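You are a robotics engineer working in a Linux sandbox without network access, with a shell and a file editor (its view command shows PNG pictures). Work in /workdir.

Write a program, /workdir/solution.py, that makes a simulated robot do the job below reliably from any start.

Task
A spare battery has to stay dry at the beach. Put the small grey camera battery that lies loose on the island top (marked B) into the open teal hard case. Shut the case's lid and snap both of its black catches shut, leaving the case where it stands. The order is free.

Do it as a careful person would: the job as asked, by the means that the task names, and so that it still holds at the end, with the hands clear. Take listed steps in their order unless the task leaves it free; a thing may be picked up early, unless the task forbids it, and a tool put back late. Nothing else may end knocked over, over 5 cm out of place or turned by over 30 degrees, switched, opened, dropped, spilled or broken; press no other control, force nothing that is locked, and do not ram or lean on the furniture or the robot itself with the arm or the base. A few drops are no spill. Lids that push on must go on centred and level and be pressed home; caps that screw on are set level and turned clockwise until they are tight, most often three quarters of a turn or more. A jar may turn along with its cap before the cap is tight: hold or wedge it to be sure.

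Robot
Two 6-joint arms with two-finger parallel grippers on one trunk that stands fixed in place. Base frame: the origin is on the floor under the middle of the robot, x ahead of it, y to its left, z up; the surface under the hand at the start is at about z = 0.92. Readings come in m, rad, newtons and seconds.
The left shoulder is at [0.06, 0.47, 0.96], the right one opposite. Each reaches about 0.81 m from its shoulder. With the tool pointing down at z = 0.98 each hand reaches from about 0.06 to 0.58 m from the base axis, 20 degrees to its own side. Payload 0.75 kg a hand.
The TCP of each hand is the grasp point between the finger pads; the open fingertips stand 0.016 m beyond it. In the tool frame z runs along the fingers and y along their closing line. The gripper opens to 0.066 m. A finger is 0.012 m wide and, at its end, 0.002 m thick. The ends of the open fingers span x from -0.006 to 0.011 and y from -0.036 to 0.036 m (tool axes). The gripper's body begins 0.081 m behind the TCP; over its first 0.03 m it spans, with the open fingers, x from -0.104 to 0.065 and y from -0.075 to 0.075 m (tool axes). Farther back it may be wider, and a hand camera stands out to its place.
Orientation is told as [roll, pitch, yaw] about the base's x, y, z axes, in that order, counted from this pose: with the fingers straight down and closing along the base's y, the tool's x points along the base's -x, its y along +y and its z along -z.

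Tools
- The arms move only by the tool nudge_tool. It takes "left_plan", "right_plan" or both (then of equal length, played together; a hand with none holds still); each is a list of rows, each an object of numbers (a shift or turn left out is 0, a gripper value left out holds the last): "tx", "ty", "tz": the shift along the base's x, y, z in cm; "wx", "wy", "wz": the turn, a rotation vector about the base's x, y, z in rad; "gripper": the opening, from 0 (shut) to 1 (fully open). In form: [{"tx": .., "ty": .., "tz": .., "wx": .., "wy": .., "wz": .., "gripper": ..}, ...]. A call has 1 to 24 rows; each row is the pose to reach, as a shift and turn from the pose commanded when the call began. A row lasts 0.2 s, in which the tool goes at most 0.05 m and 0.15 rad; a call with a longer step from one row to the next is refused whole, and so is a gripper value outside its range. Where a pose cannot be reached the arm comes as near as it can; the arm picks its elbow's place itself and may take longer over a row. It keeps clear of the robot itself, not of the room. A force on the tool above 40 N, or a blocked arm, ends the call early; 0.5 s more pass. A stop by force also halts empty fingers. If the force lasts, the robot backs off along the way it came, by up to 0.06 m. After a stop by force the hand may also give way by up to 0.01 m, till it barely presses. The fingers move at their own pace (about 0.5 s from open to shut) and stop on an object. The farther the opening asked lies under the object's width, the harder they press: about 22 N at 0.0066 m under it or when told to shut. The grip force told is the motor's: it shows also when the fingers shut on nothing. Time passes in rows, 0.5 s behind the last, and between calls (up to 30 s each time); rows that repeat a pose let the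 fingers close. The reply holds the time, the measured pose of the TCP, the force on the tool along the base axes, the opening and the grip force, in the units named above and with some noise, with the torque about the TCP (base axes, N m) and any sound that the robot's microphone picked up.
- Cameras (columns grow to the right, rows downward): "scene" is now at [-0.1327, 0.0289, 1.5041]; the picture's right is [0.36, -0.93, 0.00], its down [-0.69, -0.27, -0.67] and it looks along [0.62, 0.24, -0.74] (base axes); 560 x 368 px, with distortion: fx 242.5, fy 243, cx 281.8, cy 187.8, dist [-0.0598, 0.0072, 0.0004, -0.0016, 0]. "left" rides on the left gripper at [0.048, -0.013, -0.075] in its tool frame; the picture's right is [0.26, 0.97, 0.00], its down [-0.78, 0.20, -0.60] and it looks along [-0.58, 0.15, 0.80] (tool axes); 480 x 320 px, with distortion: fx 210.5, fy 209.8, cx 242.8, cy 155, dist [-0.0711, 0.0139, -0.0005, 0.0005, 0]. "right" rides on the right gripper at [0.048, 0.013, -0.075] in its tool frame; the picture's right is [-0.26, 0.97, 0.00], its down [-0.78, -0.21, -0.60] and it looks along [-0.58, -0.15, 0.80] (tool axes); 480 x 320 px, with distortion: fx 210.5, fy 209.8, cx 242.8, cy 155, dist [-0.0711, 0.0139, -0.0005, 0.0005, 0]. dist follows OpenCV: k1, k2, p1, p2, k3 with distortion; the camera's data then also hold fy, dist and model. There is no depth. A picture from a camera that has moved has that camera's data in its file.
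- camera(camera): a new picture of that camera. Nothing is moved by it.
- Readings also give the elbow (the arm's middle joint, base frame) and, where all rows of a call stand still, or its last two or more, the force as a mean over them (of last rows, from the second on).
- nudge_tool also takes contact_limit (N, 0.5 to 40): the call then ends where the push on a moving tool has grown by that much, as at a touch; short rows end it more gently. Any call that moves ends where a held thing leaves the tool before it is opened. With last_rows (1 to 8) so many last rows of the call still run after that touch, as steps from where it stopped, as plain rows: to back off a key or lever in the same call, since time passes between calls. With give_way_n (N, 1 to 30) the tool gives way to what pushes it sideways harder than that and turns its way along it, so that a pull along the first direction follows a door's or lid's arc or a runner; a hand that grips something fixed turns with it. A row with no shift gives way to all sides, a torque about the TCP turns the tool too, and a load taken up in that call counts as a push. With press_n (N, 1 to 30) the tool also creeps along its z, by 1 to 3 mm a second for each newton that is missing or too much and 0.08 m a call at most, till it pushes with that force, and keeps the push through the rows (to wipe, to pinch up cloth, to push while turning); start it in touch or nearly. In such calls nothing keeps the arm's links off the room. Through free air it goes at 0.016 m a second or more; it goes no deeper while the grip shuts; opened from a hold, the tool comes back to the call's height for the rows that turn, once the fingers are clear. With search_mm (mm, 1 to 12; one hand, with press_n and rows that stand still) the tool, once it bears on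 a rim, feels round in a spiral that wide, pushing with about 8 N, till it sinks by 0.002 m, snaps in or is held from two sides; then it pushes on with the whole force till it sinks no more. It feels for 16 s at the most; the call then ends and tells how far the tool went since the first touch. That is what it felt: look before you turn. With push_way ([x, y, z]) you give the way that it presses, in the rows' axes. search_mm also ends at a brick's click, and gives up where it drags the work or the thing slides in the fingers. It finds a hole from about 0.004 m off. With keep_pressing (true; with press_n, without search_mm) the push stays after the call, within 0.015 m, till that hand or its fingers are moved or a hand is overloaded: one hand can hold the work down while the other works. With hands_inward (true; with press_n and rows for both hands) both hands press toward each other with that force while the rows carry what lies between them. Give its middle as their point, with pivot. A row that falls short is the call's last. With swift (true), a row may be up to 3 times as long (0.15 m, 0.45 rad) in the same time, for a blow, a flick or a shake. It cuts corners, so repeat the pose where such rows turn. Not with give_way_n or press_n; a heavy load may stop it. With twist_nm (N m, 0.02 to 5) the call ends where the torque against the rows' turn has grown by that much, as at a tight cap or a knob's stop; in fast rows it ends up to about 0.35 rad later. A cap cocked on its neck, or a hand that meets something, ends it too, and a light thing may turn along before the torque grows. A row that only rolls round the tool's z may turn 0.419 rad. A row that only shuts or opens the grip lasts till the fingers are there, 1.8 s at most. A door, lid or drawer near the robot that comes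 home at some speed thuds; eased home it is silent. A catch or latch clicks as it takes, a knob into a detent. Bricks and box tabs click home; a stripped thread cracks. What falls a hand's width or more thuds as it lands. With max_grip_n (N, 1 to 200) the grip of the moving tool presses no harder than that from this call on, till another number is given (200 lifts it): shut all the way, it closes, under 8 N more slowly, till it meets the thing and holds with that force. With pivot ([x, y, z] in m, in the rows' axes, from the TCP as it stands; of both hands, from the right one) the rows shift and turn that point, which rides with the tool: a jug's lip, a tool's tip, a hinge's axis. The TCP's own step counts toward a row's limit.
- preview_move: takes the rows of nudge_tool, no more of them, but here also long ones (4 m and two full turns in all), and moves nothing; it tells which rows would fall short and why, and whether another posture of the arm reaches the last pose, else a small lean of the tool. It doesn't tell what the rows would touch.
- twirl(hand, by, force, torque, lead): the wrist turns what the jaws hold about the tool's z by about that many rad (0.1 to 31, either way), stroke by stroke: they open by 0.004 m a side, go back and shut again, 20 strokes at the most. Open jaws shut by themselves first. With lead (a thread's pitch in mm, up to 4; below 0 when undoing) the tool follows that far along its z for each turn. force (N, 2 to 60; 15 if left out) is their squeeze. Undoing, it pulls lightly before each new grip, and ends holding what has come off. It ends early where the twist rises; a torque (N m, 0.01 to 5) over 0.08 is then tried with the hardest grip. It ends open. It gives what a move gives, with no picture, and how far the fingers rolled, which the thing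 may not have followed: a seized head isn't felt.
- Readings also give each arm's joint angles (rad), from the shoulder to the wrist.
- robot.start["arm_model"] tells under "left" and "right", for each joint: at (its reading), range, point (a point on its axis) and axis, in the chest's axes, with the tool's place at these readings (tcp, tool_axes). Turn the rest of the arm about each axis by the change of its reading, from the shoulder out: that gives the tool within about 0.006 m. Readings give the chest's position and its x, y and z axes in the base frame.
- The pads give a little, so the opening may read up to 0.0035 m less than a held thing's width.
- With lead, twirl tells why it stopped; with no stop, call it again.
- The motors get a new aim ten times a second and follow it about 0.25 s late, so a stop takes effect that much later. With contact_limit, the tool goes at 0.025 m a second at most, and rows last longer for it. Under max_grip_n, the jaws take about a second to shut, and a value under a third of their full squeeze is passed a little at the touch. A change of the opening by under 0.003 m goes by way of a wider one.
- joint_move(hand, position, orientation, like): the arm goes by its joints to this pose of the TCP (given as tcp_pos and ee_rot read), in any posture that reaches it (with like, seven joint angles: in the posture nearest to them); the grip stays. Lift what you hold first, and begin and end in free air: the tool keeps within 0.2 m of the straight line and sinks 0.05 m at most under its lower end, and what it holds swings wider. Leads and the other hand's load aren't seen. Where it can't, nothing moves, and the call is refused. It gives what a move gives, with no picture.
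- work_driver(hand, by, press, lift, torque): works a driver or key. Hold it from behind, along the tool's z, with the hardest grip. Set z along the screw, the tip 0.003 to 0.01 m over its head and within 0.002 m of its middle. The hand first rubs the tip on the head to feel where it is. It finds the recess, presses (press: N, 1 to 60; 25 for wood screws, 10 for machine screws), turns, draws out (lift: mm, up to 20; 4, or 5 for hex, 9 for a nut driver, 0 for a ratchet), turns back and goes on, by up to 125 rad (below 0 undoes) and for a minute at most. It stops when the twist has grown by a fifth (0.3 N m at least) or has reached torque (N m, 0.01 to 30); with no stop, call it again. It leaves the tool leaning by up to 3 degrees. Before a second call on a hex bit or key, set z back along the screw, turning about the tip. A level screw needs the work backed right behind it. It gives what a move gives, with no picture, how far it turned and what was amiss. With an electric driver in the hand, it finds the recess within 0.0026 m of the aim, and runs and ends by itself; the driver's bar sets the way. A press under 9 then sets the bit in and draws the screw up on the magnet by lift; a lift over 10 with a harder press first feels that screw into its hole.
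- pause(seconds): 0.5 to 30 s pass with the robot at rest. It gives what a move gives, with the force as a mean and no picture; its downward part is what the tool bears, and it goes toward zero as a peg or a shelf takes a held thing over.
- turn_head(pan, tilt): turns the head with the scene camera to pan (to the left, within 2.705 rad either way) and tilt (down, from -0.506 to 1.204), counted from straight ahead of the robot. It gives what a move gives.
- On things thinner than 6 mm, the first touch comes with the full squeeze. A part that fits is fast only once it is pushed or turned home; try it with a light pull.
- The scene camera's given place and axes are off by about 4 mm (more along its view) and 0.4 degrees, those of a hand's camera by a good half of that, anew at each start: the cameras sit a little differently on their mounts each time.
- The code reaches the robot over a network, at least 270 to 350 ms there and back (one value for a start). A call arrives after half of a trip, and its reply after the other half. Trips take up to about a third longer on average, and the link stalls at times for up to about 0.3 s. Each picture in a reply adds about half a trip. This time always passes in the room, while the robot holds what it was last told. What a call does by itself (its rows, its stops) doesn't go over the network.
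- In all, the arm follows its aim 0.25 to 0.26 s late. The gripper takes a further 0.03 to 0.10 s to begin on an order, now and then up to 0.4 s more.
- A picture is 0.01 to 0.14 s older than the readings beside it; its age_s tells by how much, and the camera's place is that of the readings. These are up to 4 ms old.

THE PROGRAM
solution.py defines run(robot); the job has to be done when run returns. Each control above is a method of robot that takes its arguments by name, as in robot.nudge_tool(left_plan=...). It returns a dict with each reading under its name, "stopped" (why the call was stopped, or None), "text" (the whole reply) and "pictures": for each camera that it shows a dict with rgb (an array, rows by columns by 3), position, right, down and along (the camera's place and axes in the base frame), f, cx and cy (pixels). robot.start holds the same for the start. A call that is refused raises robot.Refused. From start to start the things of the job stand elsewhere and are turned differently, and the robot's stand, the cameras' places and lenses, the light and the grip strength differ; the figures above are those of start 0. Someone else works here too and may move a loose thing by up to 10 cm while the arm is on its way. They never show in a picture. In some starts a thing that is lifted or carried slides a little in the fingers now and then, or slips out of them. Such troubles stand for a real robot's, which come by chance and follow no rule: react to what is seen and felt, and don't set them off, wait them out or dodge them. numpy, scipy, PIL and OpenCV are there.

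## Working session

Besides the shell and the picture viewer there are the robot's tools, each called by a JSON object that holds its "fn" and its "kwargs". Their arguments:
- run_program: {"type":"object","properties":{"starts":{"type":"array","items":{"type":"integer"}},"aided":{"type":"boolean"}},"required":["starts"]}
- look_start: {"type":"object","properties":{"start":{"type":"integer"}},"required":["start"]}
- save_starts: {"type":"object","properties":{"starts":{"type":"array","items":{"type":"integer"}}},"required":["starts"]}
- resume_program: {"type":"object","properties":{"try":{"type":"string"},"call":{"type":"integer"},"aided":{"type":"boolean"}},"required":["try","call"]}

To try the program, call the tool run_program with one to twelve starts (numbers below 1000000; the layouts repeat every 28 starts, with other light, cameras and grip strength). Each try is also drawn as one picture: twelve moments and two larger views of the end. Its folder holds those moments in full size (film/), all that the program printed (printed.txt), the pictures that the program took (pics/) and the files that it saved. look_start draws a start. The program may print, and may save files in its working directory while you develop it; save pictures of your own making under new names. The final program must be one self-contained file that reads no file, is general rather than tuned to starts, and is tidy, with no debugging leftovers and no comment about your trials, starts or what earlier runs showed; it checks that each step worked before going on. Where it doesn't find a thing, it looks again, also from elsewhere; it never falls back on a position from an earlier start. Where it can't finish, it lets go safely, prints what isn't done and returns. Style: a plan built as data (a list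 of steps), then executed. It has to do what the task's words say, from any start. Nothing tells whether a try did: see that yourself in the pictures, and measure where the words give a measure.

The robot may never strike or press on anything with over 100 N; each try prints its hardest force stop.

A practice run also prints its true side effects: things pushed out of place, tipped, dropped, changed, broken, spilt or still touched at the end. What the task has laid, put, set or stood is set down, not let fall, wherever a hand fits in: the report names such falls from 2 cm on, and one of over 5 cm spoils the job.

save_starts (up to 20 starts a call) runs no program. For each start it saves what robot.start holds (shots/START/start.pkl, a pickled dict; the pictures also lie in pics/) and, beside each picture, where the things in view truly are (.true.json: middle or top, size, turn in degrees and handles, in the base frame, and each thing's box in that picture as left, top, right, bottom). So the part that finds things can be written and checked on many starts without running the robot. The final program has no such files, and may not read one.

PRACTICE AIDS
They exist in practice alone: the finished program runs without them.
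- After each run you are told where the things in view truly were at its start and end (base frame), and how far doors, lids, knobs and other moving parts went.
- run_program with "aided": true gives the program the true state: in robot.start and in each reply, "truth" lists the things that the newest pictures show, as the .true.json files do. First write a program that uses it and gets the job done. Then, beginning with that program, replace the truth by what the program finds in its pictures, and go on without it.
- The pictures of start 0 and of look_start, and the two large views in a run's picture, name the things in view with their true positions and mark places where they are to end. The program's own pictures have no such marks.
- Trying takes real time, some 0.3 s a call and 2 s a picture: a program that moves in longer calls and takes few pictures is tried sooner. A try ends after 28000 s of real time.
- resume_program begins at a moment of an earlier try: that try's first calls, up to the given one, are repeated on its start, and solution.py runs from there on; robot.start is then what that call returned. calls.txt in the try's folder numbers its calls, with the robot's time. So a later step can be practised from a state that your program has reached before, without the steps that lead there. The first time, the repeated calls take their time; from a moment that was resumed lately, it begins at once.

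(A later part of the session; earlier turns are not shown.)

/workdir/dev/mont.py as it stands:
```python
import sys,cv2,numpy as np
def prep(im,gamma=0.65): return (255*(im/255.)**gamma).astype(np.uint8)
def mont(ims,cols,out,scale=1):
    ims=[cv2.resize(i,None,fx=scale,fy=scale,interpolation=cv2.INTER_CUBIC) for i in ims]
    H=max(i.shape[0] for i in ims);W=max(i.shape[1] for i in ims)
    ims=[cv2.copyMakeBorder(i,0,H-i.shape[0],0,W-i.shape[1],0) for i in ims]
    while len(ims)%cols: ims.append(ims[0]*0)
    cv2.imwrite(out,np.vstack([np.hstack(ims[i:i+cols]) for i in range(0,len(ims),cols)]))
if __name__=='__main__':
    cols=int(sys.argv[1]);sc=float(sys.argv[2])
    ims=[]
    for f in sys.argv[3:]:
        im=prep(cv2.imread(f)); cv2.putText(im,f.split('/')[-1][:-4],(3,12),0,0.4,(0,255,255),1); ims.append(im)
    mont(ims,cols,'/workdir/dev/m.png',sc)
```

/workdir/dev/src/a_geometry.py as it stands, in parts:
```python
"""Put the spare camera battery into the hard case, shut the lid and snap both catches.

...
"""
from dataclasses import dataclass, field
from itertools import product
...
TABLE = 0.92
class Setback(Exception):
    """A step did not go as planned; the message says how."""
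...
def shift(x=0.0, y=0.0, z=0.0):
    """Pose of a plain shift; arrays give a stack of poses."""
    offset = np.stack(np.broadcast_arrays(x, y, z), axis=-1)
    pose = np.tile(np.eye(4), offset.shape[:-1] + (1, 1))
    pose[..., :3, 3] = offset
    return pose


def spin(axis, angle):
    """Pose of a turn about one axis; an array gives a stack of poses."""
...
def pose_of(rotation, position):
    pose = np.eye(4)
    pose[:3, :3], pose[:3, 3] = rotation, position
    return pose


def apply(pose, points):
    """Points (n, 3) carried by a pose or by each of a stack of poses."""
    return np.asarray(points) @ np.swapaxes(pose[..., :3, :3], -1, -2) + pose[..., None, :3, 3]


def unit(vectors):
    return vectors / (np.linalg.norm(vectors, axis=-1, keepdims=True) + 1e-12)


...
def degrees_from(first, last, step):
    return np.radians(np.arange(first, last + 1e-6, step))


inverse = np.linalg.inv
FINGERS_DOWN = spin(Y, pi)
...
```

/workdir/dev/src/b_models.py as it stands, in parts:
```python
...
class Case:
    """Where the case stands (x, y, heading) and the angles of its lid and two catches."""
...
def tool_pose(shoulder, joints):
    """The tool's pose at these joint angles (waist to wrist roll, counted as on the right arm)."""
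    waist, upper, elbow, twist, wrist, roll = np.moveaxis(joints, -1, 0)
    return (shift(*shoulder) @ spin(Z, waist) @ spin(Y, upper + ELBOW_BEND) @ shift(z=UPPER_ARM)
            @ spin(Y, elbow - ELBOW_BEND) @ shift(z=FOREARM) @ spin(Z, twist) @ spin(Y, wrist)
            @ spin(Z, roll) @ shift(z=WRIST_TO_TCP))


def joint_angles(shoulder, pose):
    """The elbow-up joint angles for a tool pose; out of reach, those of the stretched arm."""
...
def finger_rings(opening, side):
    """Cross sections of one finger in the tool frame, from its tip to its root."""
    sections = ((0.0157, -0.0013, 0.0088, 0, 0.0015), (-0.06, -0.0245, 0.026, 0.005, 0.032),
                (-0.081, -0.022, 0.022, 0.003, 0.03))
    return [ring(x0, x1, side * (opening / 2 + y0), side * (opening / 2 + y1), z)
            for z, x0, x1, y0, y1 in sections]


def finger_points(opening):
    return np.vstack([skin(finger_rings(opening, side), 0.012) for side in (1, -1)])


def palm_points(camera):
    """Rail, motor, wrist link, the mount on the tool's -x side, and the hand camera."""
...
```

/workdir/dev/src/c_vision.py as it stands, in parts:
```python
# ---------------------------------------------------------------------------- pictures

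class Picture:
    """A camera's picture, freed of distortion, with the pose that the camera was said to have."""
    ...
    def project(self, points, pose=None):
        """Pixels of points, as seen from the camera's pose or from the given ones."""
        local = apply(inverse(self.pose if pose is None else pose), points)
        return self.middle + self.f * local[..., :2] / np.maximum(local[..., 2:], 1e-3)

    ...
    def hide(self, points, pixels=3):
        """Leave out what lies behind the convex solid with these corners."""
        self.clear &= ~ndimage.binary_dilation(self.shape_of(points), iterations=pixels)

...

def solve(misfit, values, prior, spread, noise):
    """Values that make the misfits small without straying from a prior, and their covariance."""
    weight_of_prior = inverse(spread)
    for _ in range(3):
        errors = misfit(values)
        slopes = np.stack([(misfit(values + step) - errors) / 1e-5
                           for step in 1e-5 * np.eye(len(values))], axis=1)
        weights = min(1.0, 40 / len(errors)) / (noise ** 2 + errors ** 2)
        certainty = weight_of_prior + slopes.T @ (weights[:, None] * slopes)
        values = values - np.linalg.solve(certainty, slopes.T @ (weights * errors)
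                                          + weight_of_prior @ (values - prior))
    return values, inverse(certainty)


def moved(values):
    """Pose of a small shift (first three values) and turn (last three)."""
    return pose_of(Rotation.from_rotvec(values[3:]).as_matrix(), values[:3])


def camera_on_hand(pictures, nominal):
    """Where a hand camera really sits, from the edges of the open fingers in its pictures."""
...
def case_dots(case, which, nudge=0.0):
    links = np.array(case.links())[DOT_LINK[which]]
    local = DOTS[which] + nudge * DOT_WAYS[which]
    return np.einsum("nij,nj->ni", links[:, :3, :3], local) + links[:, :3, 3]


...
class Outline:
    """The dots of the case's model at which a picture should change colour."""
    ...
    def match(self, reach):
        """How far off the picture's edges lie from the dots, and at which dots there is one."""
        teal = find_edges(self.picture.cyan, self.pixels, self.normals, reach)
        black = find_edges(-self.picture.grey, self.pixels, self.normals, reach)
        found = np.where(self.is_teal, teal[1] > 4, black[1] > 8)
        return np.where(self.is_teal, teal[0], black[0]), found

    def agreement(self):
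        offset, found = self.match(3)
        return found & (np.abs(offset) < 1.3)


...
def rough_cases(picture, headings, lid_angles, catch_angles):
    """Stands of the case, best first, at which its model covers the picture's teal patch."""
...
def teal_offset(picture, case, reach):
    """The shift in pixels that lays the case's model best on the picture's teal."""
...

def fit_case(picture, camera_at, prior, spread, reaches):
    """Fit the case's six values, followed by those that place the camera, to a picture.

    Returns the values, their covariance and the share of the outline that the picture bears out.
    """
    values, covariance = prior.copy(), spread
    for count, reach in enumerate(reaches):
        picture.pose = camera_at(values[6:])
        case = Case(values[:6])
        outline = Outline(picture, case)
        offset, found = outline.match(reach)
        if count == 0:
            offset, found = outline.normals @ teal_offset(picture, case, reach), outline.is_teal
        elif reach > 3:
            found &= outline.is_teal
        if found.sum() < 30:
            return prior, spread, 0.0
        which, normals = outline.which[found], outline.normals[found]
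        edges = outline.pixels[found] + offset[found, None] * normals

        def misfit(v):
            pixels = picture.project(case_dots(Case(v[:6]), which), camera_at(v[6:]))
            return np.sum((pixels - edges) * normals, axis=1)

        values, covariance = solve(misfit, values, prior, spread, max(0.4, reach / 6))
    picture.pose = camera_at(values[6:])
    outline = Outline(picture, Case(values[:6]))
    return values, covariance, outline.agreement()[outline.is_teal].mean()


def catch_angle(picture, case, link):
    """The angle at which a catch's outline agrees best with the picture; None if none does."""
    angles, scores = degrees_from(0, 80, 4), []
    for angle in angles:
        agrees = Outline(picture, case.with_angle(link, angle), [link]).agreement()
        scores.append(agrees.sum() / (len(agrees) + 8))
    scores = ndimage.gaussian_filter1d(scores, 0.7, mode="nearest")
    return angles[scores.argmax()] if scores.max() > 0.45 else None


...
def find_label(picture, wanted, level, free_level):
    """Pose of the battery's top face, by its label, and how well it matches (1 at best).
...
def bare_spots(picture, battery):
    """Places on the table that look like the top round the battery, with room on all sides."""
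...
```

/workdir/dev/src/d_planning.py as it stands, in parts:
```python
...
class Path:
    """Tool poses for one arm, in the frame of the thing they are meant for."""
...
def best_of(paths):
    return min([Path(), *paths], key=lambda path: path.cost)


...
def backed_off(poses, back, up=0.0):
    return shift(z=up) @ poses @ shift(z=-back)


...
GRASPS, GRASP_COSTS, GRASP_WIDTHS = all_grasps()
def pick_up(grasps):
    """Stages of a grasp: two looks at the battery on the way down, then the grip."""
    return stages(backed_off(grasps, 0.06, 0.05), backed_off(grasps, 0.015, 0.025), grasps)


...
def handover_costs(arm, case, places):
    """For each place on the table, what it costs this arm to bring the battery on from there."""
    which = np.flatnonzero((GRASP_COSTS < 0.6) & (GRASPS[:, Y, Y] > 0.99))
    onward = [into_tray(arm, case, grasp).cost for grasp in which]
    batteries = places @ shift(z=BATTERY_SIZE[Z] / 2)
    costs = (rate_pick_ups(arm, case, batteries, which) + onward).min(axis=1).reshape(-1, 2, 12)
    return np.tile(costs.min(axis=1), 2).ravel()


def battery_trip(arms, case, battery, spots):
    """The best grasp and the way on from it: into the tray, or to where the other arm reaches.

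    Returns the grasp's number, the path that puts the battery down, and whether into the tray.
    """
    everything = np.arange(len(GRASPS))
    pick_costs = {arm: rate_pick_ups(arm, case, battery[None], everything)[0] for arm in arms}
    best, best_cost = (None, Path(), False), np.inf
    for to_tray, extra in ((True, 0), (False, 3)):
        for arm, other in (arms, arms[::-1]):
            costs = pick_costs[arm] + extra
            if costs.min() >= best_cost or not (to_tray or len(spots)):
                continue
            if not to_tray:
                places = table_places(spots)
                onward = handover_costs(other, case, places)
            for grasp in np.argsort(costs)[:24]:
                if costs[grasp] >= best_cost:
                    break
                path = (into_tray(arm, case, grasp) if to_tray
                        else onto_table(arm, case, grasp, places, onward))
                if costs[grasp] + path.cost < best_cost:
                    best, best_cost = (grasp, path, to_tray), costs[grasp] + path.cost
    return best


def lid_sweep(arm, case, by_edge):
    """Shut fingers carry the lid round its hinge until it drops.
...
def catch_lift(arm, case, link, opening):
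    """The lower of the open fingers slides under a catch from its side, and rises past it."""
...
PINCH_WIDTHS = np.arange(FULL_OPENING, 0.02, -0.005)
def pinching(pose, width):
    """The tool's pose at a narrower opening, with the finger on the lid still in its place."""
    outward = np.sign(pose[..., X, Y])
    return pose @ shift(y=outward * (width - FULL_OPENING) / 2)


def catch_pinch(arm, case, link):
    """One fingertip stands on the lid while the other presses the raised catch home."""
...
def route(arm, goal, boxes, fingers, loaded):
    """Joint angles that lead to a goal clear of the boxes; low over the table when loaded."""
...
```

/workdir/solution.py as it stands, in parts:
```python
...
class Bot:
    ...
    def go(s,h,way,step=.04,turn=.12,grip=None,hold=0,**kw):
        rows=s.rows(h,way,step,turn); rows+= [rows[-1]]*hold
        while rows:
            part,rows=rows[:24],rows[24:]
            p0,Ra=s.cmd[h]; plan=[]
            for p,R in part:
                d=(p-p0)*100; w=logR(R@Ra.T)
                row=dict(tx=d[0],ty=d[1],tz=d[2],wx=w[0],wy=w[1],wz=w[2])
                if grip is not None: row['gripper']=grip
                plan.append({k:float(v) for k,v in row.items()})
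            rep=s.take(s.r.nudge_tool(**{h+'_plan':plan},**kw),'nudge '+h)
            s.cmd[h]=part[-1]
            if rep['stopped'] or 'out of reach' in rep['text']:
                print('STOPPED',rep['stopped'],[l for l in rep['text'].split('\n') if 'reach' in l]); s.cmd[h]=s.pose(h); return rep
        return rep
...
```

```bash
cd /workdir && python3 - <<'E'
p='/workdir/dev/src/c_vision.py'; s=open(p).read()
a=s.index('def solve('); b=s.index('def moved(')
s=s[:a]+'''def solve(misfit, values, prior, spread, noise):
    """Values that make the misfits small without straying from a prior, and their covariance."""
    errors, change, weight_of_prior = misfit(values), np.zeros(len(values)), inverse(spread)
    slopes = np.stack([(misfit(values + step) - errors) / 1e-5
                       for step in 1e-5 * np.eye(len(values))], axis=1)
    for _ in range(8):
        weights = min(1.0, 40 / len(errors)) / (noise ** 2 + (errors + slopes @ change) ** 2)
        covariance = inverse(weight_of_prior + slopes.T @ (weights[:, None] * slopes))
        change = -covariance @ (slopes.T @ (weights * errors) + weight_of_prior @ (values - prior))
    return values + change, covariance


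'''+s[b:]
a=s.index('def fit_case('); b=s.index('def catch_angle(')
s=s[:a]+'''def fit_case(picture, prior, spread, reaches):
    """Fit the case's six values, and the later ones that place the camera, to a picture.

    Returns the share of the outline that the picture bears out, the values and their covariance.
    """
    values, covariance = prior, spread
    for count, reach in enumerate(reaches):
        picture.pose = picture.pose_at(values)
        case = Case(values[:6])
        outline = Outline(picture, case)
        offset, found = outline.match(reach)
        if count == 0:
            offset, found = outline.normals @ teal_offset(picture, case, reach), outline.is_teal
        elif reach > 3:
            found &= outline.is_teal
        if found.sum() < 25:
            return 0.0, prior, spread
        which, normals = outline.which[found], outline.normals[found]
        edges = outline.pixels[found] + offset[found, None] * normals

        def misfit(v):
            pixels = picture.project(case_dots(Case(v[:6]), which), picture.pose_at(v))
            return np.sum((pixels - edges) * normals, axis=1)

        values, covariance = solve(misfit, values, prior, spread, max(0.4, reach / 6))
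    picture.pose = picture.pose_at(values)
    outline = Outline(picture, Case(values[:6]))
    return outline.agreement()[outline.is_teal].mean(), values, covariance


'''+s[b:]
open(p,'w').write(s)
p='/workdir/dev/src/d_planning.py'; s=open(p).read()
s=s.replace("which = np.flatnonzero((GRASP_COSTS < 0.6) & (GRASPS[:, Y, Y] > 0.99))","which = np.flatnonzero(GRASPS[:, Y, Y] > 0.99)")
s=s.replace("onward = handover_costs(other, case, places)","onward = (handover_costs(other, case, places)\n                          + 3 * np.linalg.norm(places[:, :3, 3] - battery[:3, 3], axis=1))")
s=s.replace("for to_tray, extra in ((True, 0), (False, 3)):","for to_tray, extra in ((True, 0), (False, 2.5)):")
open(p,'w').write(s)
E
cat > dev/src/e_arm.py <<'E'
# ---------------------------------------------------------------------------- what is known

class Belief:
    """One Gaussian estimate of the things' places and of the errors in the robot's readings."""
    CASE, BATTERY, HEAD = np.arange(6), np.arange(6, 9), np.arange(9, 15)
    JOINTS = {"left": np.arange(15, 21), "right": np.arange(21, 27)}

    def __init__(self):
        joints = [0.012, 0.015, 0.02, 0.035, 0.035, 0.035]
        self.values = np.zeros(27)
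        self.spread = np.diag(np.square([1.0] * 9 + [0.003] * 3 + [0.006] * 3 + joints * 2))

    def loosen(self, part, amounts):
        self.spread[part, part] += np.square(amounts)

    def replace(self, part, values, amounts):
        self.values[part] = values
        self.spread[part, :] = self.spread[:, part] = 0
        self.loosen(part, amounts)


# ---------------------------------------------------------------------------- moving an arm

DEAD_BAND = np.array([0.002, 0.013, 0.006, 0.002, 0.002, 0.002])
PARKED = np.array([0.0, -0.45, 1.6, 0.0, 1.95, 0.0])


def difference(start, end):
    """Shift and rotation vector from one pose to another, along the base's axes."""
    turn = Rotation.from_matrix(end[..., :3, :3] @ np.swapaxes(start[..., :3, :3], -1, -2))
    return end[..., :3, 3] - start[..., :3, 3], turn.as_rotvec()


def apart(start, end):
    return np.linalg.norm(end[:3, 3] - start[:3, 3])


class Arm:
    """One arm. Its moves make up for the errors of its readings and for its joints' friction."""

    def __init__(self, robot, side, belief):
        start = robot.start
        self.robot, self.side, self.belief, self.part = robot, side, belief, Belief.JOINTS[side]
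        self.shoulder = np.add(start["chest position"], start["arm_model"][side]["point"][1])
        self.read(start)
        self.command, self.asked, self.last_seen = self.read_pose, self.readings, self.readings
        self.sag, self.way = np.zeros(6), np.zeros(6)
        self.parked, self.load = False, None
        self.nominal_mount = inverse(self.read_pose) @ Picture(start["pictures"][side]).pose
        self.mount, self.palm = self.nominal_mount, palm_points(self.nominal_mount)

    def read(self, reply):
        turn = Rotation.from_euler("xyz", reply[f"{self.side}_ee_rot"]).as_matrix()
        self.read_pose = pose_of(turn, reply[f"{self.side}_tcp_pos"]) @ FINGERS_DOWN
        self.readings = joint_angles(self.shoulder, self.read_pose)
        self.width = reply[f"{self.side}_grip_width"]
        self.squeeze = reply[f"{self.side}_grip_force"]
        self.clicked = "click" in reply["text"]

    @property
    def joints(self):
        return self.readings + self.belief.values[self.part]

    @property
    def pose(self):
        return tool_pose(self.shoulder, self.joints)

    def posture(self, pose):
        joints = joint_angles(self.shoulder, pose)
        if np.any((joints < JOINT_LOW) | (joints > JOINT_HIGH)):
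            raise Setback(f"the {self.side} arm does not reach that far")
        return joints

    def send(self, poses, opening):
        """Command these tool poses, one a row."""
        for first in range(0, len(poses), 24):
            some, plan = np.array(poses[first:first + 24]), []
            for move, turn in zip(*difference(self.command, some)):
                plan.append(dict(zip(("tx", "ty", "tz", "wx", "wy", "wz"),
                                     np.r_[100 * move, turn].tolist())))
                if opening is not None:
                    plan[-1]["gripper"] = float(np.clip(opening / FULL_OPENING, 0, 1))
            reply = self.robot.nudge_tool(**{f"{self.side}_plan": plan})
            self.read(reply)
            self.command, self.parked = some[-1], False
            if reply["stopped"] or "out of reach" in reply["text"]:
                self.command, self.asked = self.read_pose, self.readings
                raise Setback(reply["stopped"] or f"the {self.side} arm fell short")

    def rows_between(self, start, end, pace):
        move, turn = difference(*(tool_pose(self.shoulder, np.linspace(start, end, 9)[part])
                                  for part in (slice(8), slice(1, 9))))
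        count = 8 * max(np.linalg.norm(move, axis=1).max() / pace,
                        np.linalg.norm(turn, axis=1).max() / 0.13)
        steps = np.linspace(start, end, int(count + 0.95) + 1)[1:]
        return list(tool_pose(self.shoulder, steps))

    def follow(self, postures, pace=0.04, opening=None, touching=False):
        """Go through postures, each leg straight in the joints, at most pace metres a row.

        A joint that turns back is first led across its dead band. Unless the hand is touching
        something, what the joints fall short by is taken for sag and made up for from then on.
        """
        aim, rows = joint_angles(self.shoulder, self.command), []
        for posture in postures:
            wanted = posture - self.belief.values[self.part]
            change = wanted - self.asked
            self.way = np.where(np.abs(change) > 0.002, np.sign(change), self.way)
            lead = self.sag + self.way * DEAD_BAND
            rows += self.rows_between(aim, self.asked + lead, 0.04)
            rows += self.rows_between(self.asked + lead, wanted + lead, pace)
            aim, self.asked = wanted + lead, wanted
        self.send(rows or [self.command], opening)
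        if not touching:
            self.sag = np.clip(self.sag + self.asked - self.readings, -0.05, 0.05)
            self.asked = self.readings

    def settle(self, pose):
        for _ in range(3):
            if apart(self.pose, pose) > 0.002:
                self.follow([self.posture(pose)], pace=0.015)

    def glide(self, pose, step=0.015, touching=False):
        """Go straight to a pose in short calls, each of which corrects the one before."""
        start, (move, turn) = self.pose, difference(self.pose, pose)
        for part in np.linspace(0, 1, int(apart(start, pose) / step) + 2)[1:]:
            next_pose = pose_of(Rotation.from_rotvec(part * turn).as_matrix() @ start[:3, :3],
                                start[:3, 3] + part * move)
            self.follow([self.posture(next_pose)], step / 2, touching=touching and part == 1)
            if apart(self.pose, next_pose) > 0.02:
                raise Setback(f"something is in the way of the {self.side} hand")

    def grip(self, opening):
        self.send([self.command], opening)

    def go_to(self, goal, boxes, opening=None):
        """Travel clear of the boxes to a posture; from the parking place, swing round first."""
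        if self.parked:
            self.follow([np.r_[goal[0], PARKED[1:]]], opening=opening)
        fingers = finger_points(max(self.width, opening or 0))
        loaded = self.load is not None
        if loaded:
            fingers = np.vstack([fingers, apply(self.load, BATTERY_POINTS)])
        self.follow(route(self, goal, boxes, fingers, loaded), 0.025 if loaded else 0.04, opening)

    def park(self, boxes):
        if not self.parked:
            self.go_to(np.r_[self.joints[0], PARKED[1:]], boxes)
            self.follow([PARKED], opening=FULL_OPENING)
            self.parked = True


E
cat > dev/src/f_job.py <<'E'
# ---------------------------------------------------------------------------- looking

LOOKOUT = np.array([-0.1, 1.2, 0.0, 1.95, 0.0])
RAISED_CATCH, SHUT = radians(46), radians(7)


class Workplace:
    """The robot's arms and cameras, and what they have found out so far."""

    def __init__(self, robot):
        self.robot, self.belief = robot, Belief()
        self.arms = [Arm(robot, side, self.belief) for side in ("left", "right")]
        self.case_found = self.battery_stowed = False
        self.battery_level = TABLE
        self.overview = None

    @property
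    def case(self):
        return Case(self.belief.values[Belief.CASE])

    @property
    def boxes(self):
        return self.case.boxes() if self.case_found else [TABLE_BOX]

    @property
    def battery(self):
        x, y, heading = self.belief.values[Belief.BATTERY]
        return shift(x, y, self.battery_level + BATTERY_SIZE[Z] / 2) @ spin(Z, heading)

    def set_angle(self, link, angle):
        self.belief.replace(Belief.CASE[2 + link], angle, 0.05)

    def park(self, but=None):
        for arm in self.arms:
            if arm is not but:
                arm.park(self.boxes)

    def picture(self, arm=None):
        """A new picture from an arm's camera or, without an arm, from the head's."""
        name = arm.side if arm else "scene"
        picture = Picture(self.robot.camera(camera=name)["pictures"][name])
        said = picture.pose
        if arm:
            readings = joint_angles(arm.shoulder, said @ inverse(arm.nominal_mount))
            travelled = min(np.abs(readings - arm.last_seen).max(), 1.0)
            self.belief.loosen(arm.part, (0.15 + travelled) * np.repeat([0.005, 0.012], 3))
            arm.last_seen = readings
            picture.pose_at = lambda v: tool_pose(arm.shoulder, readings + v[arm.part]) @ arm.mount
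            for side in (1, -1):
                finger = np.vstack(finger_rings(arm.width, side)[:2])
                picture.hide(apply(said @ inverse(arm.mount), finger), 5)
            if arm.load is not None:
                picture.hide(apply(said @ inverse(arm.mount) @ arm.load, BATTERY_POINTS), 12)
        else:
            picture.pose_at = lambda v: said @ moved(v[Belief.HEAD])
        picture.pose = picture.pose_at(self.belief.values)
        return picture

    def lookouts(self):
        """Pictures of the table from the hands' cameras, from one place after another."""
        for arm in reversed(self.arms):
            for waist in (0.65, 0.3, 1.0):
                arm.go_to(np.r_[-np.sign(arm.shoulder[Y]) * waist, LOOKOUT], self.boxes)
                yield self.picture(arm)
            arm.park(self.boxes)

    def search_case(self, picture):
        """Look for the case all over a picture; say whether it was found."""
        known = self.case.values
        if self.case_found:
            guesses = rough_cases(picture, known[2] + degrees_from(-60, 60, 10),
                                  degrees_from(0, 120, 20), known[4:])[:3] + [self.case]
        else:
            guesses = rough_cases(picture, degrees_from(0, 350, 10), [OPEN_LID], [OPEN_CATCH] * 2)
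        fits = []
        for guess in guesses[:4]:
            trial = deepcopy(self.belief)
            trial.replace(Belief.CASE, guess.values, [0.02, 0.02, 0.2, 0.15, 0.03, 0.03])
            fits.append(fit_case(picture, trial.values, trial.spread, (6, 6, 4, 3, 2, 2)))
        return self.accept(picture, fits, 0.7)

    def accept(self, picture, fits, least):
        """Take over the best of some fits of the case, if it is good enough."""
        quality, values, spread = max(fits, key=lambda fit: fit[0], default=(0, None, None))
        if quality >= least:
            self.belief.values, self.belief.spread, self.case_found = values, spread, True
        picture.pose = picture.pose_at(self.belief.values)
        return quality >= least

    def survey(self):
        """With both arms out of the way, find the case from the head or else from the hands."""
        self.park()
        self.overview = self.picture()
        if not (self.search_case(self.overview) or any(map(self.search_case, self.lookouts()))):
            raise Setback("the case is not to be seen")

    def sight_case(self, arm, needed=True):
        """Place the hand against the case by its own camera; returns the picture."""
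        before, picture = self.case.pose, self.picture(arm)
        self.belief.loosen(Belief.CASE[:3], [0.002, 0.002, 0.01])
        in_view = Outline(picture, self.case).is_teal.sum() > 80
        fits = [fit_case(picture, self.belief.values, self.belief.spread, reaches)
                for reaches in ((40, 20, 12, 8, 5, 3, 3), (10, 8, 5, 3, 3))]
        if not self.accept(picture, fits, 0.6) and (needed or in_view):
            raise Setback("the case is not where it was")
        if apart(before, self.case.pose) > 0.025:
            raise Setback("the case has been moved")
        return picture

    def sight_catch(self, arm, link):
        """Place the hand against the case, and read the angle of a catch."""
        angle = catch_angle(self.sight_case(arm), self.case, link)
        if angle is not None:
            self.set_angle(link, angle)
        return angle

    def see_battery(self, picture, wanted, level, close):
        """Find the battery's label in a picture; say whether it was found."""
        top, score = find_label(picture, wanted, level + BATTERY_SIZE[Z], close)
        if score < 0.7:
            return False
        values = np.r_[top[:2, 3], np.arctan2(top[Y, X], top[X, X])]
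        move, turn = difference(self.battery, top)
        if close and np.linalg.norm(move[:2]) < 0.03 and abs(turn[Z]) < 0.25:
            self.belief.loosen(Belief.BATTERY, [0.006, 0.006, 0.05])
        else:
            self.belief.replace(Belief.BATTERY, values, [0.05, 0.05, 0.5])
        self.battery_level, seen = level, inverse(picture.pose) @ top
        ray, distance = unit(seen[:3, 3]), np.linalg.norm(seen[:3, 3])

        def misfit(v):
            face = shift(*v[Belief.BATTERY[:2]], level + BATTERY_SIZE[Z]) @ spin(Z, v[8])
            move, turn = difference(seen, inverse(picture.pose_at(v)) @ face)
            across = move - ray * (ray @ move)
            return np.r_[across / (0.004 * distance), close * (ray @ move) / (0.02 * distance),
                         turn @ seen[:3, Z] / 0.03]

        belief = self.belief
        belief.values, belief.spread = solve(misfit, belief.values, belief.values, belief.spread, 1)
        return True

    def in_tray(self, point):
        x, y, _ = apply(inverse(self.case.pose), [point])[0]
        return abs(x) < 0.06 and abs(y) < 0.095

    def search_battery(self, picture):
        """Look for the battery on the table within reach, and in the tray."""
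        def on_table(point):
            return 0.15 < point[X] < 0.85 and abs(point[Y]) < 0.6 and not self.in_tray(point)

        return (self.see_battery(picture, on_table, TABLE, False)
                or self.see_battery(picture, self.in_tray, TABLE + TRAY_FLOOR, False))

    def sight_battery(self, arm):
        """Place the hand against the battery by its own camera."""
        before = self.battery
        if not self.see_battery(self.picture(arm), lambda p: np.linalg.norm(p - before[:3, 3]) < .08,
                                self.battery_level, True):
            raise Setback("the battery is not where it was")
        move, turn = difference(before, self.battery)
        if np.linalg.norm(move) > 0.025 or abs(turn[Z]) > 0.25:
            raise Setback("the battery has been moved")


# ---------------------------------------------------------------------------- the steps

def get_ready(place):
    """Park the arms, learn where the hands' cameras sit, and find the case."""
    place.park()
    for arm in place.arms:
        pictures = [Picture(place.robot.start["pictures"][arm.side]), place.picture(arm)]
        arm.mount = camera_on_hand(pictures, arm.nominal_mount)
    place.robot.turn_head(pan=0.0, tilt=0.75)
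    place.survey()


def approach(place, path, frame):
    """Bring the path's arm, with the other one parked, to the first pose of the path."""
    if not np.isfinite(path.cost):
        raise Setback("neither arm can get at it")
    arm = path.arm
    place.park(but=arm)
    arm.go_to(arm.posture(frame @ path.poses[0]), place.boxes,
              path.opening if arm.load is None else None)
    return arm


def check_hold(arm):
    if arm.width < 0.025:
        arm.load = None
        raise Setback("the battery is not between the fingers")


def take_battery(place, arm, grasp):
    far, near, gripping = poses = pick_up(GRASPS[grasp])
    approach(place, Path(arm, poses, FULL_OPENING, 0.0), place.battery)
    place.sight_battery(arm)
    arm.glide(place.battery @ near, step=0.04)
    place.sight_battery(arm)
    arm.settle(place.battery @ near)
    arm.glide(place.battery @ gripping, touching=True)
    arm.grip(0.0)
    check_hold(arm)
    arm.load = inverse(GRASPS[grasp])
    arm.glide(shift(z=0.03) @ arm.pose, step=0.04)
    check_hold(arm)


def set_battery_down(place, path, to_tray):
    arm = approach(place, path, place.case.pose if to_tray else np.eye(4))
    check_hold(arm)
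    if to_tray:
        place.sight_case(arm, needed=False)
    above, _, down = (place.case.pose if to_tray else np.eye(4)) @ path.poses
    arm.settle(above)
    arm.glide(shift(z=0.012) @ down, step=0.02)
    check_hold(arm)
    arm.glide(shift(z=-0.003) @ down, step=0.02, touching=True)
    lying = down @ arm.load
    arm.load = None
    arm.grip(path.opening)
    arm.glide(above, step=0.025)
    arm.grip(FULL_OPENING)
    place.battery_level = TABLE + to_tray * TRAY_FLOOR
    place.belief.replace(Belief.BATTERY, [*lying[:2, 3], np.arctan2(lying[Y, X], lying[X, X])],
                         [0.01, 0.01, 0.1])
    place.sight_battery(arm)
    place.battery_stowed = place.in_tray(place.battery[:3, 3])


def move_battery(place):
    """Carry the battery into the tray or, first, to where the other arm can take it on."""
    if not (place.search_battery(place.overview)
            or any(map(place.search_battery, place.lookouts()))):
        raise Setback("the battery is not to be seen")
    if place.in_tray(place.battery[:3, 3]):
        place.battery_stowed = True
        return
    spots = bare_spots(place.overview, place.battery[:3, 3])
    farther = np.max([np.linalg.norm(spots - arm.shoulder, axis=1) for arm in place.arms], axis=0)
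    grasp, path, to_tray = battery_trip(place.arms, place.case, place.battery,
                                        spots[np.argsort(farther)[:40]])
    if grasp is None:
        raise Setback("neither arm can get at the battery")
    take_battery(place, path.arm, grasp)
    set_battery_down(place, path, to_tray)
    place.survey()


def shut_lid(place):
    path = best_of(lid_sweep(arm, place.case, by_edge)
                   for arm in place.arms for by_edge in (False, True))
    arm = approach(place, path, place.case.pose)
    place.sight_case(arm, needed=False)
    _, ready, *sweep = place.case.pose @ path.poses
    arm.glide(ready, step=0.03)
    arm.settle(ready)
    arm.follow([arm.posture(pose) for pose in sweep], pace=0.008, touching=True)
    arm.glide(backed_off(sweep[-1], 0.04, 0.02), step=0.08)
    place.survey()


def raise_catch(place):
    paths = {link: best_of(catch_lift(arm, place.case, link, opening)
                           for arm in place.arms for opening in (0.045, FULL_OPENING))
             for link in CATCHES if place.case.angle(link) > RAISED_CATCH}
    link = min(paths, key=lambda link: paths[link].cost)
    far, near, under, _, risen = paths[link].poses
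    arm = approach(place, paths[link], place.case.pose)
    place.sight_case(arm)
    arm.glide(place.case.pose @ near, step=0.03)
    place.sight_case(arm)
    arm.settle(place.case.pose @ near)
    arm.glide(place.case.pose @ under)
    arm.glide(place.case.pose @ risen, step=0.012)
    arm.glide(place.case.pose @ far, step=0.08)
    if place.sight_catch(arm, link) is None:
        raise Setback("the catch is not to be seen")


def snap_catch(place):
    link = min((link for link in CATCHES if place.case.angle(link) > SHUT), key=place.case.angle)
    path = best_of(catch_pinch(arm, place.case, link) for arm in place.arms)
    far, near, standing = path.poses
    arm = approach(place, path, place.case.pose)
    place.sight_case(arm)
    arm.glide(place.case.pose @ near, step=0.04)
    place.sight_case(arm)
    arm.settle(place.case.pose @ near)
    arm.glide(place.case.pose @ shift(z=0.004) @ standing)
    clicked = False
    for width in PINCH_WIDTHS:
        pressing = place.case.pose @ shift(z=-0.008) @ pinching(standing, width)
        arm.follow([arm.posture(pressing)], 0.005, width, touching=True)
        clicked |= arm.clicked
        if arm.squeeze > 8:
            break
    wider = arm.width + 0.012
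    arm.follow([arm.posture(place.case.pose @ shift(z=0.004) @ pinching(standing, wider))],
               0.005, wider, touching=True)
    arm.glide(place.case.pose @ near, step=0.04)
    arm.grip(FULL_OPENING)
    arm.glide(place.case.pose @ far, step=0.08)
    place.belief.loosen(Belief.CASE[:3], [0.005, 0.005, 0.03])
    if place.sight_catch(arm, link) is None and clicked:
        place.set_angle(link, 0.0)


def catches_within(angle, count):
    return lambda place: sum(place.case.angle(link) <= angle for link in CATCHES) >= count


def recover(place):
    """Draw the hands back from whatever they were at, and look at the table afresh."""
    for arm in place.arms:
        if not arm.parked:
            arm.grip(min(arm.width + 0.012, FULL_OPENING))
            arm.load = None
            arm.glide(backed_off(arm.pose, 0.04, 0.01), step=0.08)
    place.survey()


@dataclass
class Step:
    what: str
    do: callable
    is_done: callable
    tries: int = 4


def run(robot):
    plan = [
        Step("find the case", get_ready, lambda place: place.case_found),
        Step("put the battery into the case", move_battery, lambda place: place.battery_stowed, 8),
        Step("shut the lid", shut_lid, lambda place: place.case.angle(LID) < SHUT),
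        Step("raise one catch", raise_catch, catches_within(RAISED_CATCH, 1)),
        Step("snap one catch shut", snap_catch, catches_within(SHUT, 1)),
        Step("raise the other catch", raise_catch, catches_within(RAISED_CATCH, 2)),
        Step("snap the other catch shut", snap_catch, catches_within(SHUT, 2))]
    place = Workplace(robot)
    while (left := [step for step in plan if not step.is_done(place)]) and left[0].tries:
        step = left[0]
        step.tries -= 1
        try:
            step.do(place)
        except (Setback, robot.Refused) as setback:
            print(f"Trying to {step.what}: {setback}.")
            recover(place)
    place.park()
    print("Not done: " + "; ".join(step.what for step in left) if left else "The job is done.")
E
sed -i 's/^from dataclasses import dataclass, field/from copy import deepcopy\nfrom dataclasses import dataclass/' dev/src/a_geometry.py
cat > dev/debug.py <<'E'


# ======================= dev only: logging wrapper
import pickle as _pk, time as _tm, traceback as _tb
np.set_printoptions(precision=1, suppress=True, linewidth=200)
_LOG=[]; _T={}; _N=[0]; _P=[None]
_STD=('time','left_tcp','left_ee','left_con','left_mom','left_grip','left_joint a','left_elbow','right_tcp','right_ee','right_con','right_mom','right_grip','right_joint a','right_elbow','chest','head','taken','left joints allow','right joints allow','left_mean','right_mean','stops so far')
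_wrap=lambda a:(a+pi)%(2*pi)-pi
def _truth(r):
    tr=r.get('truth') or []
    if isinstance(tr,dict): tr=tr.get('things',[])
    for t in tr: _T[t['name']]=t
class _Rec:
    def __init__(s,r): s._r=r; s.start=r.start; s.Refused=r.Refused; _truth(r.start)
    def __getattr__(s,n):
        f=getattr(s._r,n)
        def g(**k):
            r=f(**k); _N[0]+=1; _truth(r)
            ex=[l for l in r['text'].split('\n') if l and not l.startswith(_STD)]
            if ex and n!='camera': print('   #%d'%_N[0],n,ex)
            for h in ('left','right'):
                F=r.get(h+'_contact_force')
                if F is not None and np.linalg.norm(F)>33: print('   #%d big force'%_N[0],h,F)
            _LOG.append((_N[0],n,k,r,deepcopy(_P[0].belief.values) if _P[0] else None)); return r
        return g
def _st():
    p=_P[0]; c=p.case.values; s='case %.3f %.3f %.1f ang %s'%(c[0],c[1],np.degrees(_wrap(c[2])),np.degrees(c[3:]))
    if 'hard case' in _T:
        t=_T['hard case']; a=radians(t['yaw']-90); g=lambda k:_T[k]['now'] if k in _T else None
        s+=' err %s %.1f true %s %s %s'%((c[:2]-np.array(t['centre'][:2])+.005*np.array([np.cos(a),np.sin(a)]))*1e3,np.degrees(_wrap(c[2]-a)),g('hard case lid'),g('left case catch'),g('right case catch'))
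    return s
def _patch(owner,name,after):
    f=owner[name] if isinstance(owner,dict) else getattr(owner,name)
    def g(*a,**k):
        r=f(*a,**k); after(r,*a,**k); return r
    if isinstance(owner,dict): owner[name]=g
    else: setattr(owner,name,g)
_FITS=[]
_acc=Workplace.accept
def _accept(s,pic,fits,least):
    before=[a.pose for a in s.arms]; c0=s.case.pose; v0,s0=s.belief.values.copy(),s.belief.spread.copy()
    r=_acc(s,pic,fits,least)
    d=[(inverse(s.case.pose)@a.pose-inverse(c0)@b)[:3,3]*1e3 for a,b in zip(s.arms,before) if not a.parked]
    _FITS.append((_N[0],v0,s0,s.belief.values.copy(),pic.pose.copy(),[a.mount for a in s.arms],[a.width for a in s.arms],[a.load for a in s.arms]))
    print(' #%d fit q'%_N[0],[round(float(f[0]),2) for f in fits],'hand shift',*d,_st(),*['dq%s'%(s.belief.values[a.part]*1e3).round() for a in s.arms if not a.parked]); return r
Workplace.accept=_accept
_sb=Workplace.see_battery
def _see(s,pic,wanted,level,close):
    before=[a.pose for a in s.arms]; b0=s.battery; r=_sb(s,pic,wanted,level,close); b=s.battery
    d=[(a.pose[:3,3]-b[:3,3]-p[:3,3]+b0[:3,3])*1e3 for a,p in zip(s.arms,before) if not a.parked]
    t=_T.get('camera battery')
    print(' #%d battery'%_N[0],r,'%.3f %.3f'%tuple(b[:2,3]),'hand shift',*d,'err %s %.0f tilt %s'%((b[:3,3]-t['centre'])*1e3,np.degrees(_wrap(s.belief.values[8]-radians(t['yaw']))),t.get('tilt')) if t else ''); return r
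Workplace.see_battery=_see
_G=globals()
_patch(_G,'find_label',lambda r,*a:print('   label %.2f'%r[1]))
_patch(_G,'catch_angle',lambda r,p,c,l:print('   catch',l,None if r is None else round(np.degrees(r))))
_patch(Arm,'glide',lambda r,s,pose,**k:print('   #%d glide %s err'%(_N[0],k),(s.pose-pose)[:3,3]*1e3))
_patch(Arm,'settle',lambda r,s,pose:print('   #%d settle err'%_N[0],(s.pose-pose)[:3,3]*1e3))
_patch(Arm,'grip',lambda r,s,o:print('   #%d grip %.3f -> %.4f %.0fN'%(_N[0],o,s.width,s.squeeze)))
_patch(Arm,'go_to',lambda r,s,goal,*a:print('   #%d go_to %s err'%(_N[0],s.side),(s.pose-tool_pose(s.shoulder,goal))[:3,3]*1e3))
_ap=approach
def approach(place,path,frame):
    if np.isfinite(path.cost):
        z=path.poses[-1][:3,2]; print('  path',path.arm.side,'cost %.1f heading %.0f lean %.0f open %.3f'%(path.cost,np.degrees(np.arctan2(z[1],z[0])),np.degrees(np.arccos(-z[2])),path.opening))
    return _ap(place,path,frame)
for _n in ('get_ready','move_battery','shut_lid','raise_catch','snap_catch','recover'):
    def _mk(f,n):
        def g(place):
            _P[0]=place; print('== #%d %s'%(_N[0],n)); return f(place)
        return g
    _G[_n]=_mk(_G[_n],_n)
_run=run
def run(robot):
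    t=_tm.process_time()
    try: _run(_Rec(robot))
    except Exception: print(_tb.format_exc())
    finally:
        _pk.dump((_LOG,_FITS),open('log.pkl','wb')); print('cpu %.0f'%(_tm.process_time()-t)); print('.\n'*0,end='')
E
cat > dev/build.sh <<'E'
#!/bin/bash
cd /workdir; cat dev/src/*.py > solution.py
[ "$1" = final ] || cat dev/debug.py >> solution.py
python3 -m py_compile solution.py && wc -l solution.py
E
chmod +x dev/build.sh; dev/build.sh
```

```text
1484 solution.py
```

{"fn": "run_program", "kwargs": {"starts": [1], "aided": true}}

```text
start 1: the program ran to its end; ended at 521 s after 174 calls; force stops 0; side effects: none; picture: runs/011_start1/film.png
truly, at the start (base frame, m): camera battery middle [0.436, -0.179, 0.929], turned 140.0 degrees; hard case middle [0.346, 0.05, 0.945], turned -69.0 degrees; hard case lid middle [0.433, 0.084, 1.037], turned to 100.4 degrees (shut 0.0, open 120.0); left case catch middle [0.245, 0.069, 0.948], turned to 80.0 degrees (shut 0.0, open 80.0); right case catch middle [0.285, -0.033, 0.948], turned to 80.0 degrees (shut 0.0, open 80.0); wallet middle [0.528, 0.34, 0.929], turned -76.0 degrees; tripod leg middle [0.64, -0.457, 0.95], turned to -0.0 degrees (shut -60.0, open 60.0); tripod leg middle [0.672, -0.442, 0.996], turned to -0.0 degrees (shut -60.0, open 60.0); tripod leg middle [0.705, -0.426, 1.042], turned to -0.0 degrees (shut -60.0, open 60.0); tripod head middle [0.722, -0.434, 1.132], turned to 12.0 degrees (shut -45.0, open 45.0); flexible tripod middle [0.73, -0.422, 1.096], turned -90.0 degrees
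truly, at the end (base frame, m): camera battery middle [0.359, 0.024, 0.934], turned -159.0 degrees; hard case middle [0.346, 0.05, 0.945], turned -69.0 degrees; hard case lid middle [0.433, 0.084, 1.037], turned to 100.4 degrees (shut 0.0, open 120.0); left case catch middle [0.245, 0.069, 0.948], turned to 80.0 degrees (shut 0.0, open 80.0); right case catch middle [0.285, -0.033, 0.948], turned to 80.0 degrees (shut 0.0, open 80.0); wallet middle [0.528, 0.34, 0.929], turned -76.0 degrees; tripod leg middle [0.64, -0.457, 0.95], turned to -0.0 degrees (shut -60.0, open 60.0)
truly, parts that move: hard case lid turns from 0 (shut) to 120 (open) degrees: 100.4 at the start, 100.4 to 100.4 on the way, 100.4 at the end; left case catch turns from 0 (shut) to 80 (open) degrees: 80 at the start, 80 to 80 on the way, 80 at the end; right case catch turns from 0 (shut) to 80 (open) degrees: 80 at the start, 80 to 80 on the way, 80 at the end; tripod leg turns from -60 (shut) to 60 (open) degrees: -0 at the start, -0 to -0 on the way, -0 at the end; tripod leg turns from -60 (shut) to 60 (open) degrees: -0 at the start, -0 to -0 on the way, -0 at the end; tripod leg turns from -60 (shut) to 60 (open) degrees: -0 at the start, -0 to -0 on the way, -0 at the end; tripod head turns from -45 (shut) to 45 (open) degrees: 12 at the start, 12 to 12 on the way, 12 at the end; tripod leg turns from -60 (shut) to 60 (open) degrees: 0 at the start, 0 to 0 on the way, 0 at the end
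-0.  0.] err [10.7 -1.9 -1. ] -0 tilt 0
   label 0.48
 #152 battery False 0.370 0.022 hand shift [ 0. -0.  0.] err [10.7 -1.9 -1. ] -0 tilt 0
   #153 go_to left err [-2.6 -1.6  3.3]
Trying to put the battery into the case: the battery is not to be seen.
== #154 recover
 #155 fit q [0.86, 0.86, 0.86, 0.86] hand shift case 0.360 0.049 -158.9 ang [100.7  82.6  82.1] err [ 9.3 -2.8] 0.1 true 100.4 80.0 80.0
== #155 move_battery
   label 0.59
 #155 battery False 0.370 0.022 hand shift err [10.7 -1.9 -1. ] -0 tilt 0
   label 0.46
 #155 battery False 0.370 0.022 hand shift err [10.7 -1.9 -1. ] -0 tilt 0
   #157 go_to right err [ 0.   2.9 -0.9]
   label 0.61
 #158 battery False 0.370 0.022 hand shift [0. 0. 0.] err [10.7 -1.9 -1. ] -0 tilt 0
   label 0.00
 #158 battery False 0.370 0.022 hand shift [0. 0. 0.] err [10.7 -1.9 -1. ] -0 tilt 0
   #159 go_to right err [-0.5  3.  -1.7]
   label 0.54
 #160 battery False 0.370 0.022 hand shift [0. 0. 0.] err [10.7 -1.9 -1. ] -0 tilt 0
   label 0.47
 #160 battery False 0.370 0.022 hand shift [0. 0. 0.] err [10.7 -1.9 -1. ] -0 tilt 0
   #161 go_to right err [ 0.4 -4.5  3.8]
   label 0.56
 #162 battery False 0.370 0.022 hand shift [ 0. -0.  0.] err [10.7 -1.9 -1. ] -0 tilt 0
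   label 0.46
 #162 battery False 0.370 0.022 hand shift [ 0. -0.  0.] err [10.7 -1.9 -1. ] -0 tilt 0
   #163 go_to right err [2.1 2.7 0.5]
   #166 go_to left err [-0.4 -0.1 -9.2]
   label 0.62
 #167 battery False 0.370 0.022 hand shift [0. 0. 0.] err [10.7 -1.9 -1. ] -0 tilt 0
   label 0.43
 #167 battery False 0.370 0.022 hand shift [0. 0. 0.] err [10.7 -1.9 -1. ] -0 tilt 0
   #168 go_to left err [ 3.3 -0.3  3.3]
   label 0.52
 #169 battery False 0.370 0.022 hand shift [0. 0. 0.] err [10.7 -1.9 -1. ] -0 tilt 0
   label 0.49
 #169 battery False 0.370 0.022 hand shift [0. 0. 0.] err [10.7 -1.9 -1. ] -0 tilt 0
   #170 go_to left err [ 0.2 -1.4 -0.9]
   label 0.61
 #171 battery False 0.370 0.022 hand shift [ 0. -0.  0.] err [10.7 -1.9 -1. ] -0 tilt 0
   label 0.44
 #171 battery False 0.370 0.022 hand shift [ 0. -0.  0.] err [10.7 -1.9 -1. ] -0 tilt 0
   #172 go_to left err [-4.4 -1.2  1.1]
Trying to put the battery into the case: the battery is not to be seen.
== #173 recover
 #174 fit q [0.87, 0.87, 0.87, 0.87] hand shift case 0.360 0.049 -158.9 ang [100.6  82.8  82.3] err [ 9.6 -2.8] 0.1 true 100.4 80.0 80.0
Not done: put the battery into the case; shut the lid; raise one catch; snap one catch shut; raise the other catch; snap the other catch shut
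cpu 269
```

```bash
cd /workdir && wc -l dev/src/*; head -50 runs/011_start1/printed.txt; ls runs/011_start1/pics | head -24 | tr '\n' ' '
```

```text
  133 dev/src/a_geometry.py
  135 dev/src/b_models.py
  355 dev/src/c_vision.py
  281 dev/src/d_planning.py
  152 dev/src/e_arm.py
  350 dev/src/f_job.py
 1406 total
== #0 get_ready
   #1 go_to left err [ 3.6 -0.   0.1]
   #3 go_to right err [ 2.3 -1.4 -0.2]
 #8 fit q [0.86, 0.86, 0.86, 0.33] hand shift case 0.357 0.047 -159.1 ang [100.5  80.4  80.4] err [ 6.5 -5.1] -0.1 true 100.4 80.0 80.0
== #8 move_battery
   label 0.87
 #8 battery True 0.440 -0.186 hand shift err [ 3.6 -6.9  0. ] -0 tilt 0
  path right cost 0.0 heading 180 lean 10 open 0.066
   #10 go_to right err [-4.9  4.3 -9.8]
   label 0.91
 #11 battery True 0.437 -0.185 hand shift [ 5.2 -1.8 -1.3] err [ 1.1 -5.7  0. ] -3 tilt 0
   #13 glide {'step': 0.04} err [-0.2 -0.  -1.4]
   label 0.85
 #14 battery True 0.440 -0.186 hand shift [-2.2  1.5  0.2] err [ 3.5 -7.3  0. ] -4 tilt 0
   #17 settle err [ 1.2 -1.   1.3]
   #20 glide {'touching': True} err [-0.7  0.  -0.4]
   #21 grip 0.000 -> 0.0348 26N
   #22 glide {'step': 0.04} err [ 0.3  0.4 -9.9]
  path right cost 0.6 heading 180 lean 25 open 0.052
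   #23 go_to right err [-1.5 -0.8  8.4]
 #24 fit q [0.81, 0.81] hand shift [ 2.1 -2.1  3.4] case 0.359 0.050 -159.4 ang [100.4  80.4  80.5] err [ 8.5 -1.6] -0.4 true 100.4 80.0 80.0 dq[ 12.  -3.   8. -36. -35. -74.]
   #25 settle err [ 0.9  0.6 -0.3]
   #28 glide {'step': 0.02} err [-0.7 -0.6 -1.1]
   #29 glide {'step': 0.02, 'touching': True} err [0.4 0.1 3.7]
   #30 grip 0.052 -> 0.0522 0N
   #33 glide {'step': 0.025} err [-0.8 -0.6 -0.5]
   #34 grip 0.066 -> 0.0659 0N
   label 0.40
 #35 battery False 0.370 0.022 hand shift [0. 0. 0.] err [10.7 -1.9 -1. ] -0 tilt 0
Trying to put the battery into the case: the battery is not where it was.
== #35 recover
   #36 grip 0.066 -> 0.0659 0N
   #37 glide {'step': 0.08} err [1.6 0.  2.3]
   #39 go_to right err [ 0.1 -4.7  3.6]
 #41 fit q [0.86, 0.86, 0.85, 0.86] hand shift case 0.359 0.049 -159.1 ang [100.6  80.8  80.8] err [ 8.4 -2.5] -0.1 true 100.4 80.0 80.0
== #41 move_battery
   label 0.62
 #41 battery False 0.370 0.022 hand shift err [10.7 -1.9 -1. ] -0 tilt 0
   label 0.44
 #41 battery False 0.370 0.022 hand shift err [10.7 -1.9 -1. ] -0 tilt 0
   #43 go_to right err [-0.8 -0.5 -5.2]
   label 0.60
 #44 battery False 0.370 0.022 hand shift [0. 0. 0.] err [10.7 -1.9 -1. ] -0 tilt 0
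   label 0.00
 #44 battery False 0.370 0.022 hand shift [0. 0. 0.] err [10.7 -1.9 -1. ] -0 tilt 0
   #45 go_to right err [ 2.9  3.9 -1.1]
   label 0.57
 #46 battery False 0.370 0.022 hand shift [0. 0. 0.] err [10.7 -1.9 -1. ] -0 tilt 0
   label 0.46
 #46 battery False 0.370 0.022 hand shift [0. 0. 0.] err [10.7 -1.9 -1. ] -0 tilt 0
000_left.json 000_left.png 000_right.json 000_right.png 000_scene.json 000_scene.png 005_left.json 005_left.png 007_right.json 007_right.png 009_scene.json 009_scene.png 013_right.json 013_right.png 017_right.json 017_right.png 030_right.json 030_right.png 043_right.json 043_right.png 051_scene.json 051_scene.png 055_right.json 055_right.png 
```

```bash
cd /workdir && P=runs/011_start1/pics; python3 dev/mont.py 3 1 $P/013_right.png $P/017_right.png $P/030_right.png $P/043_right.png $P/051_scene.png $P/055_right.png
```

```text
(no output)
```

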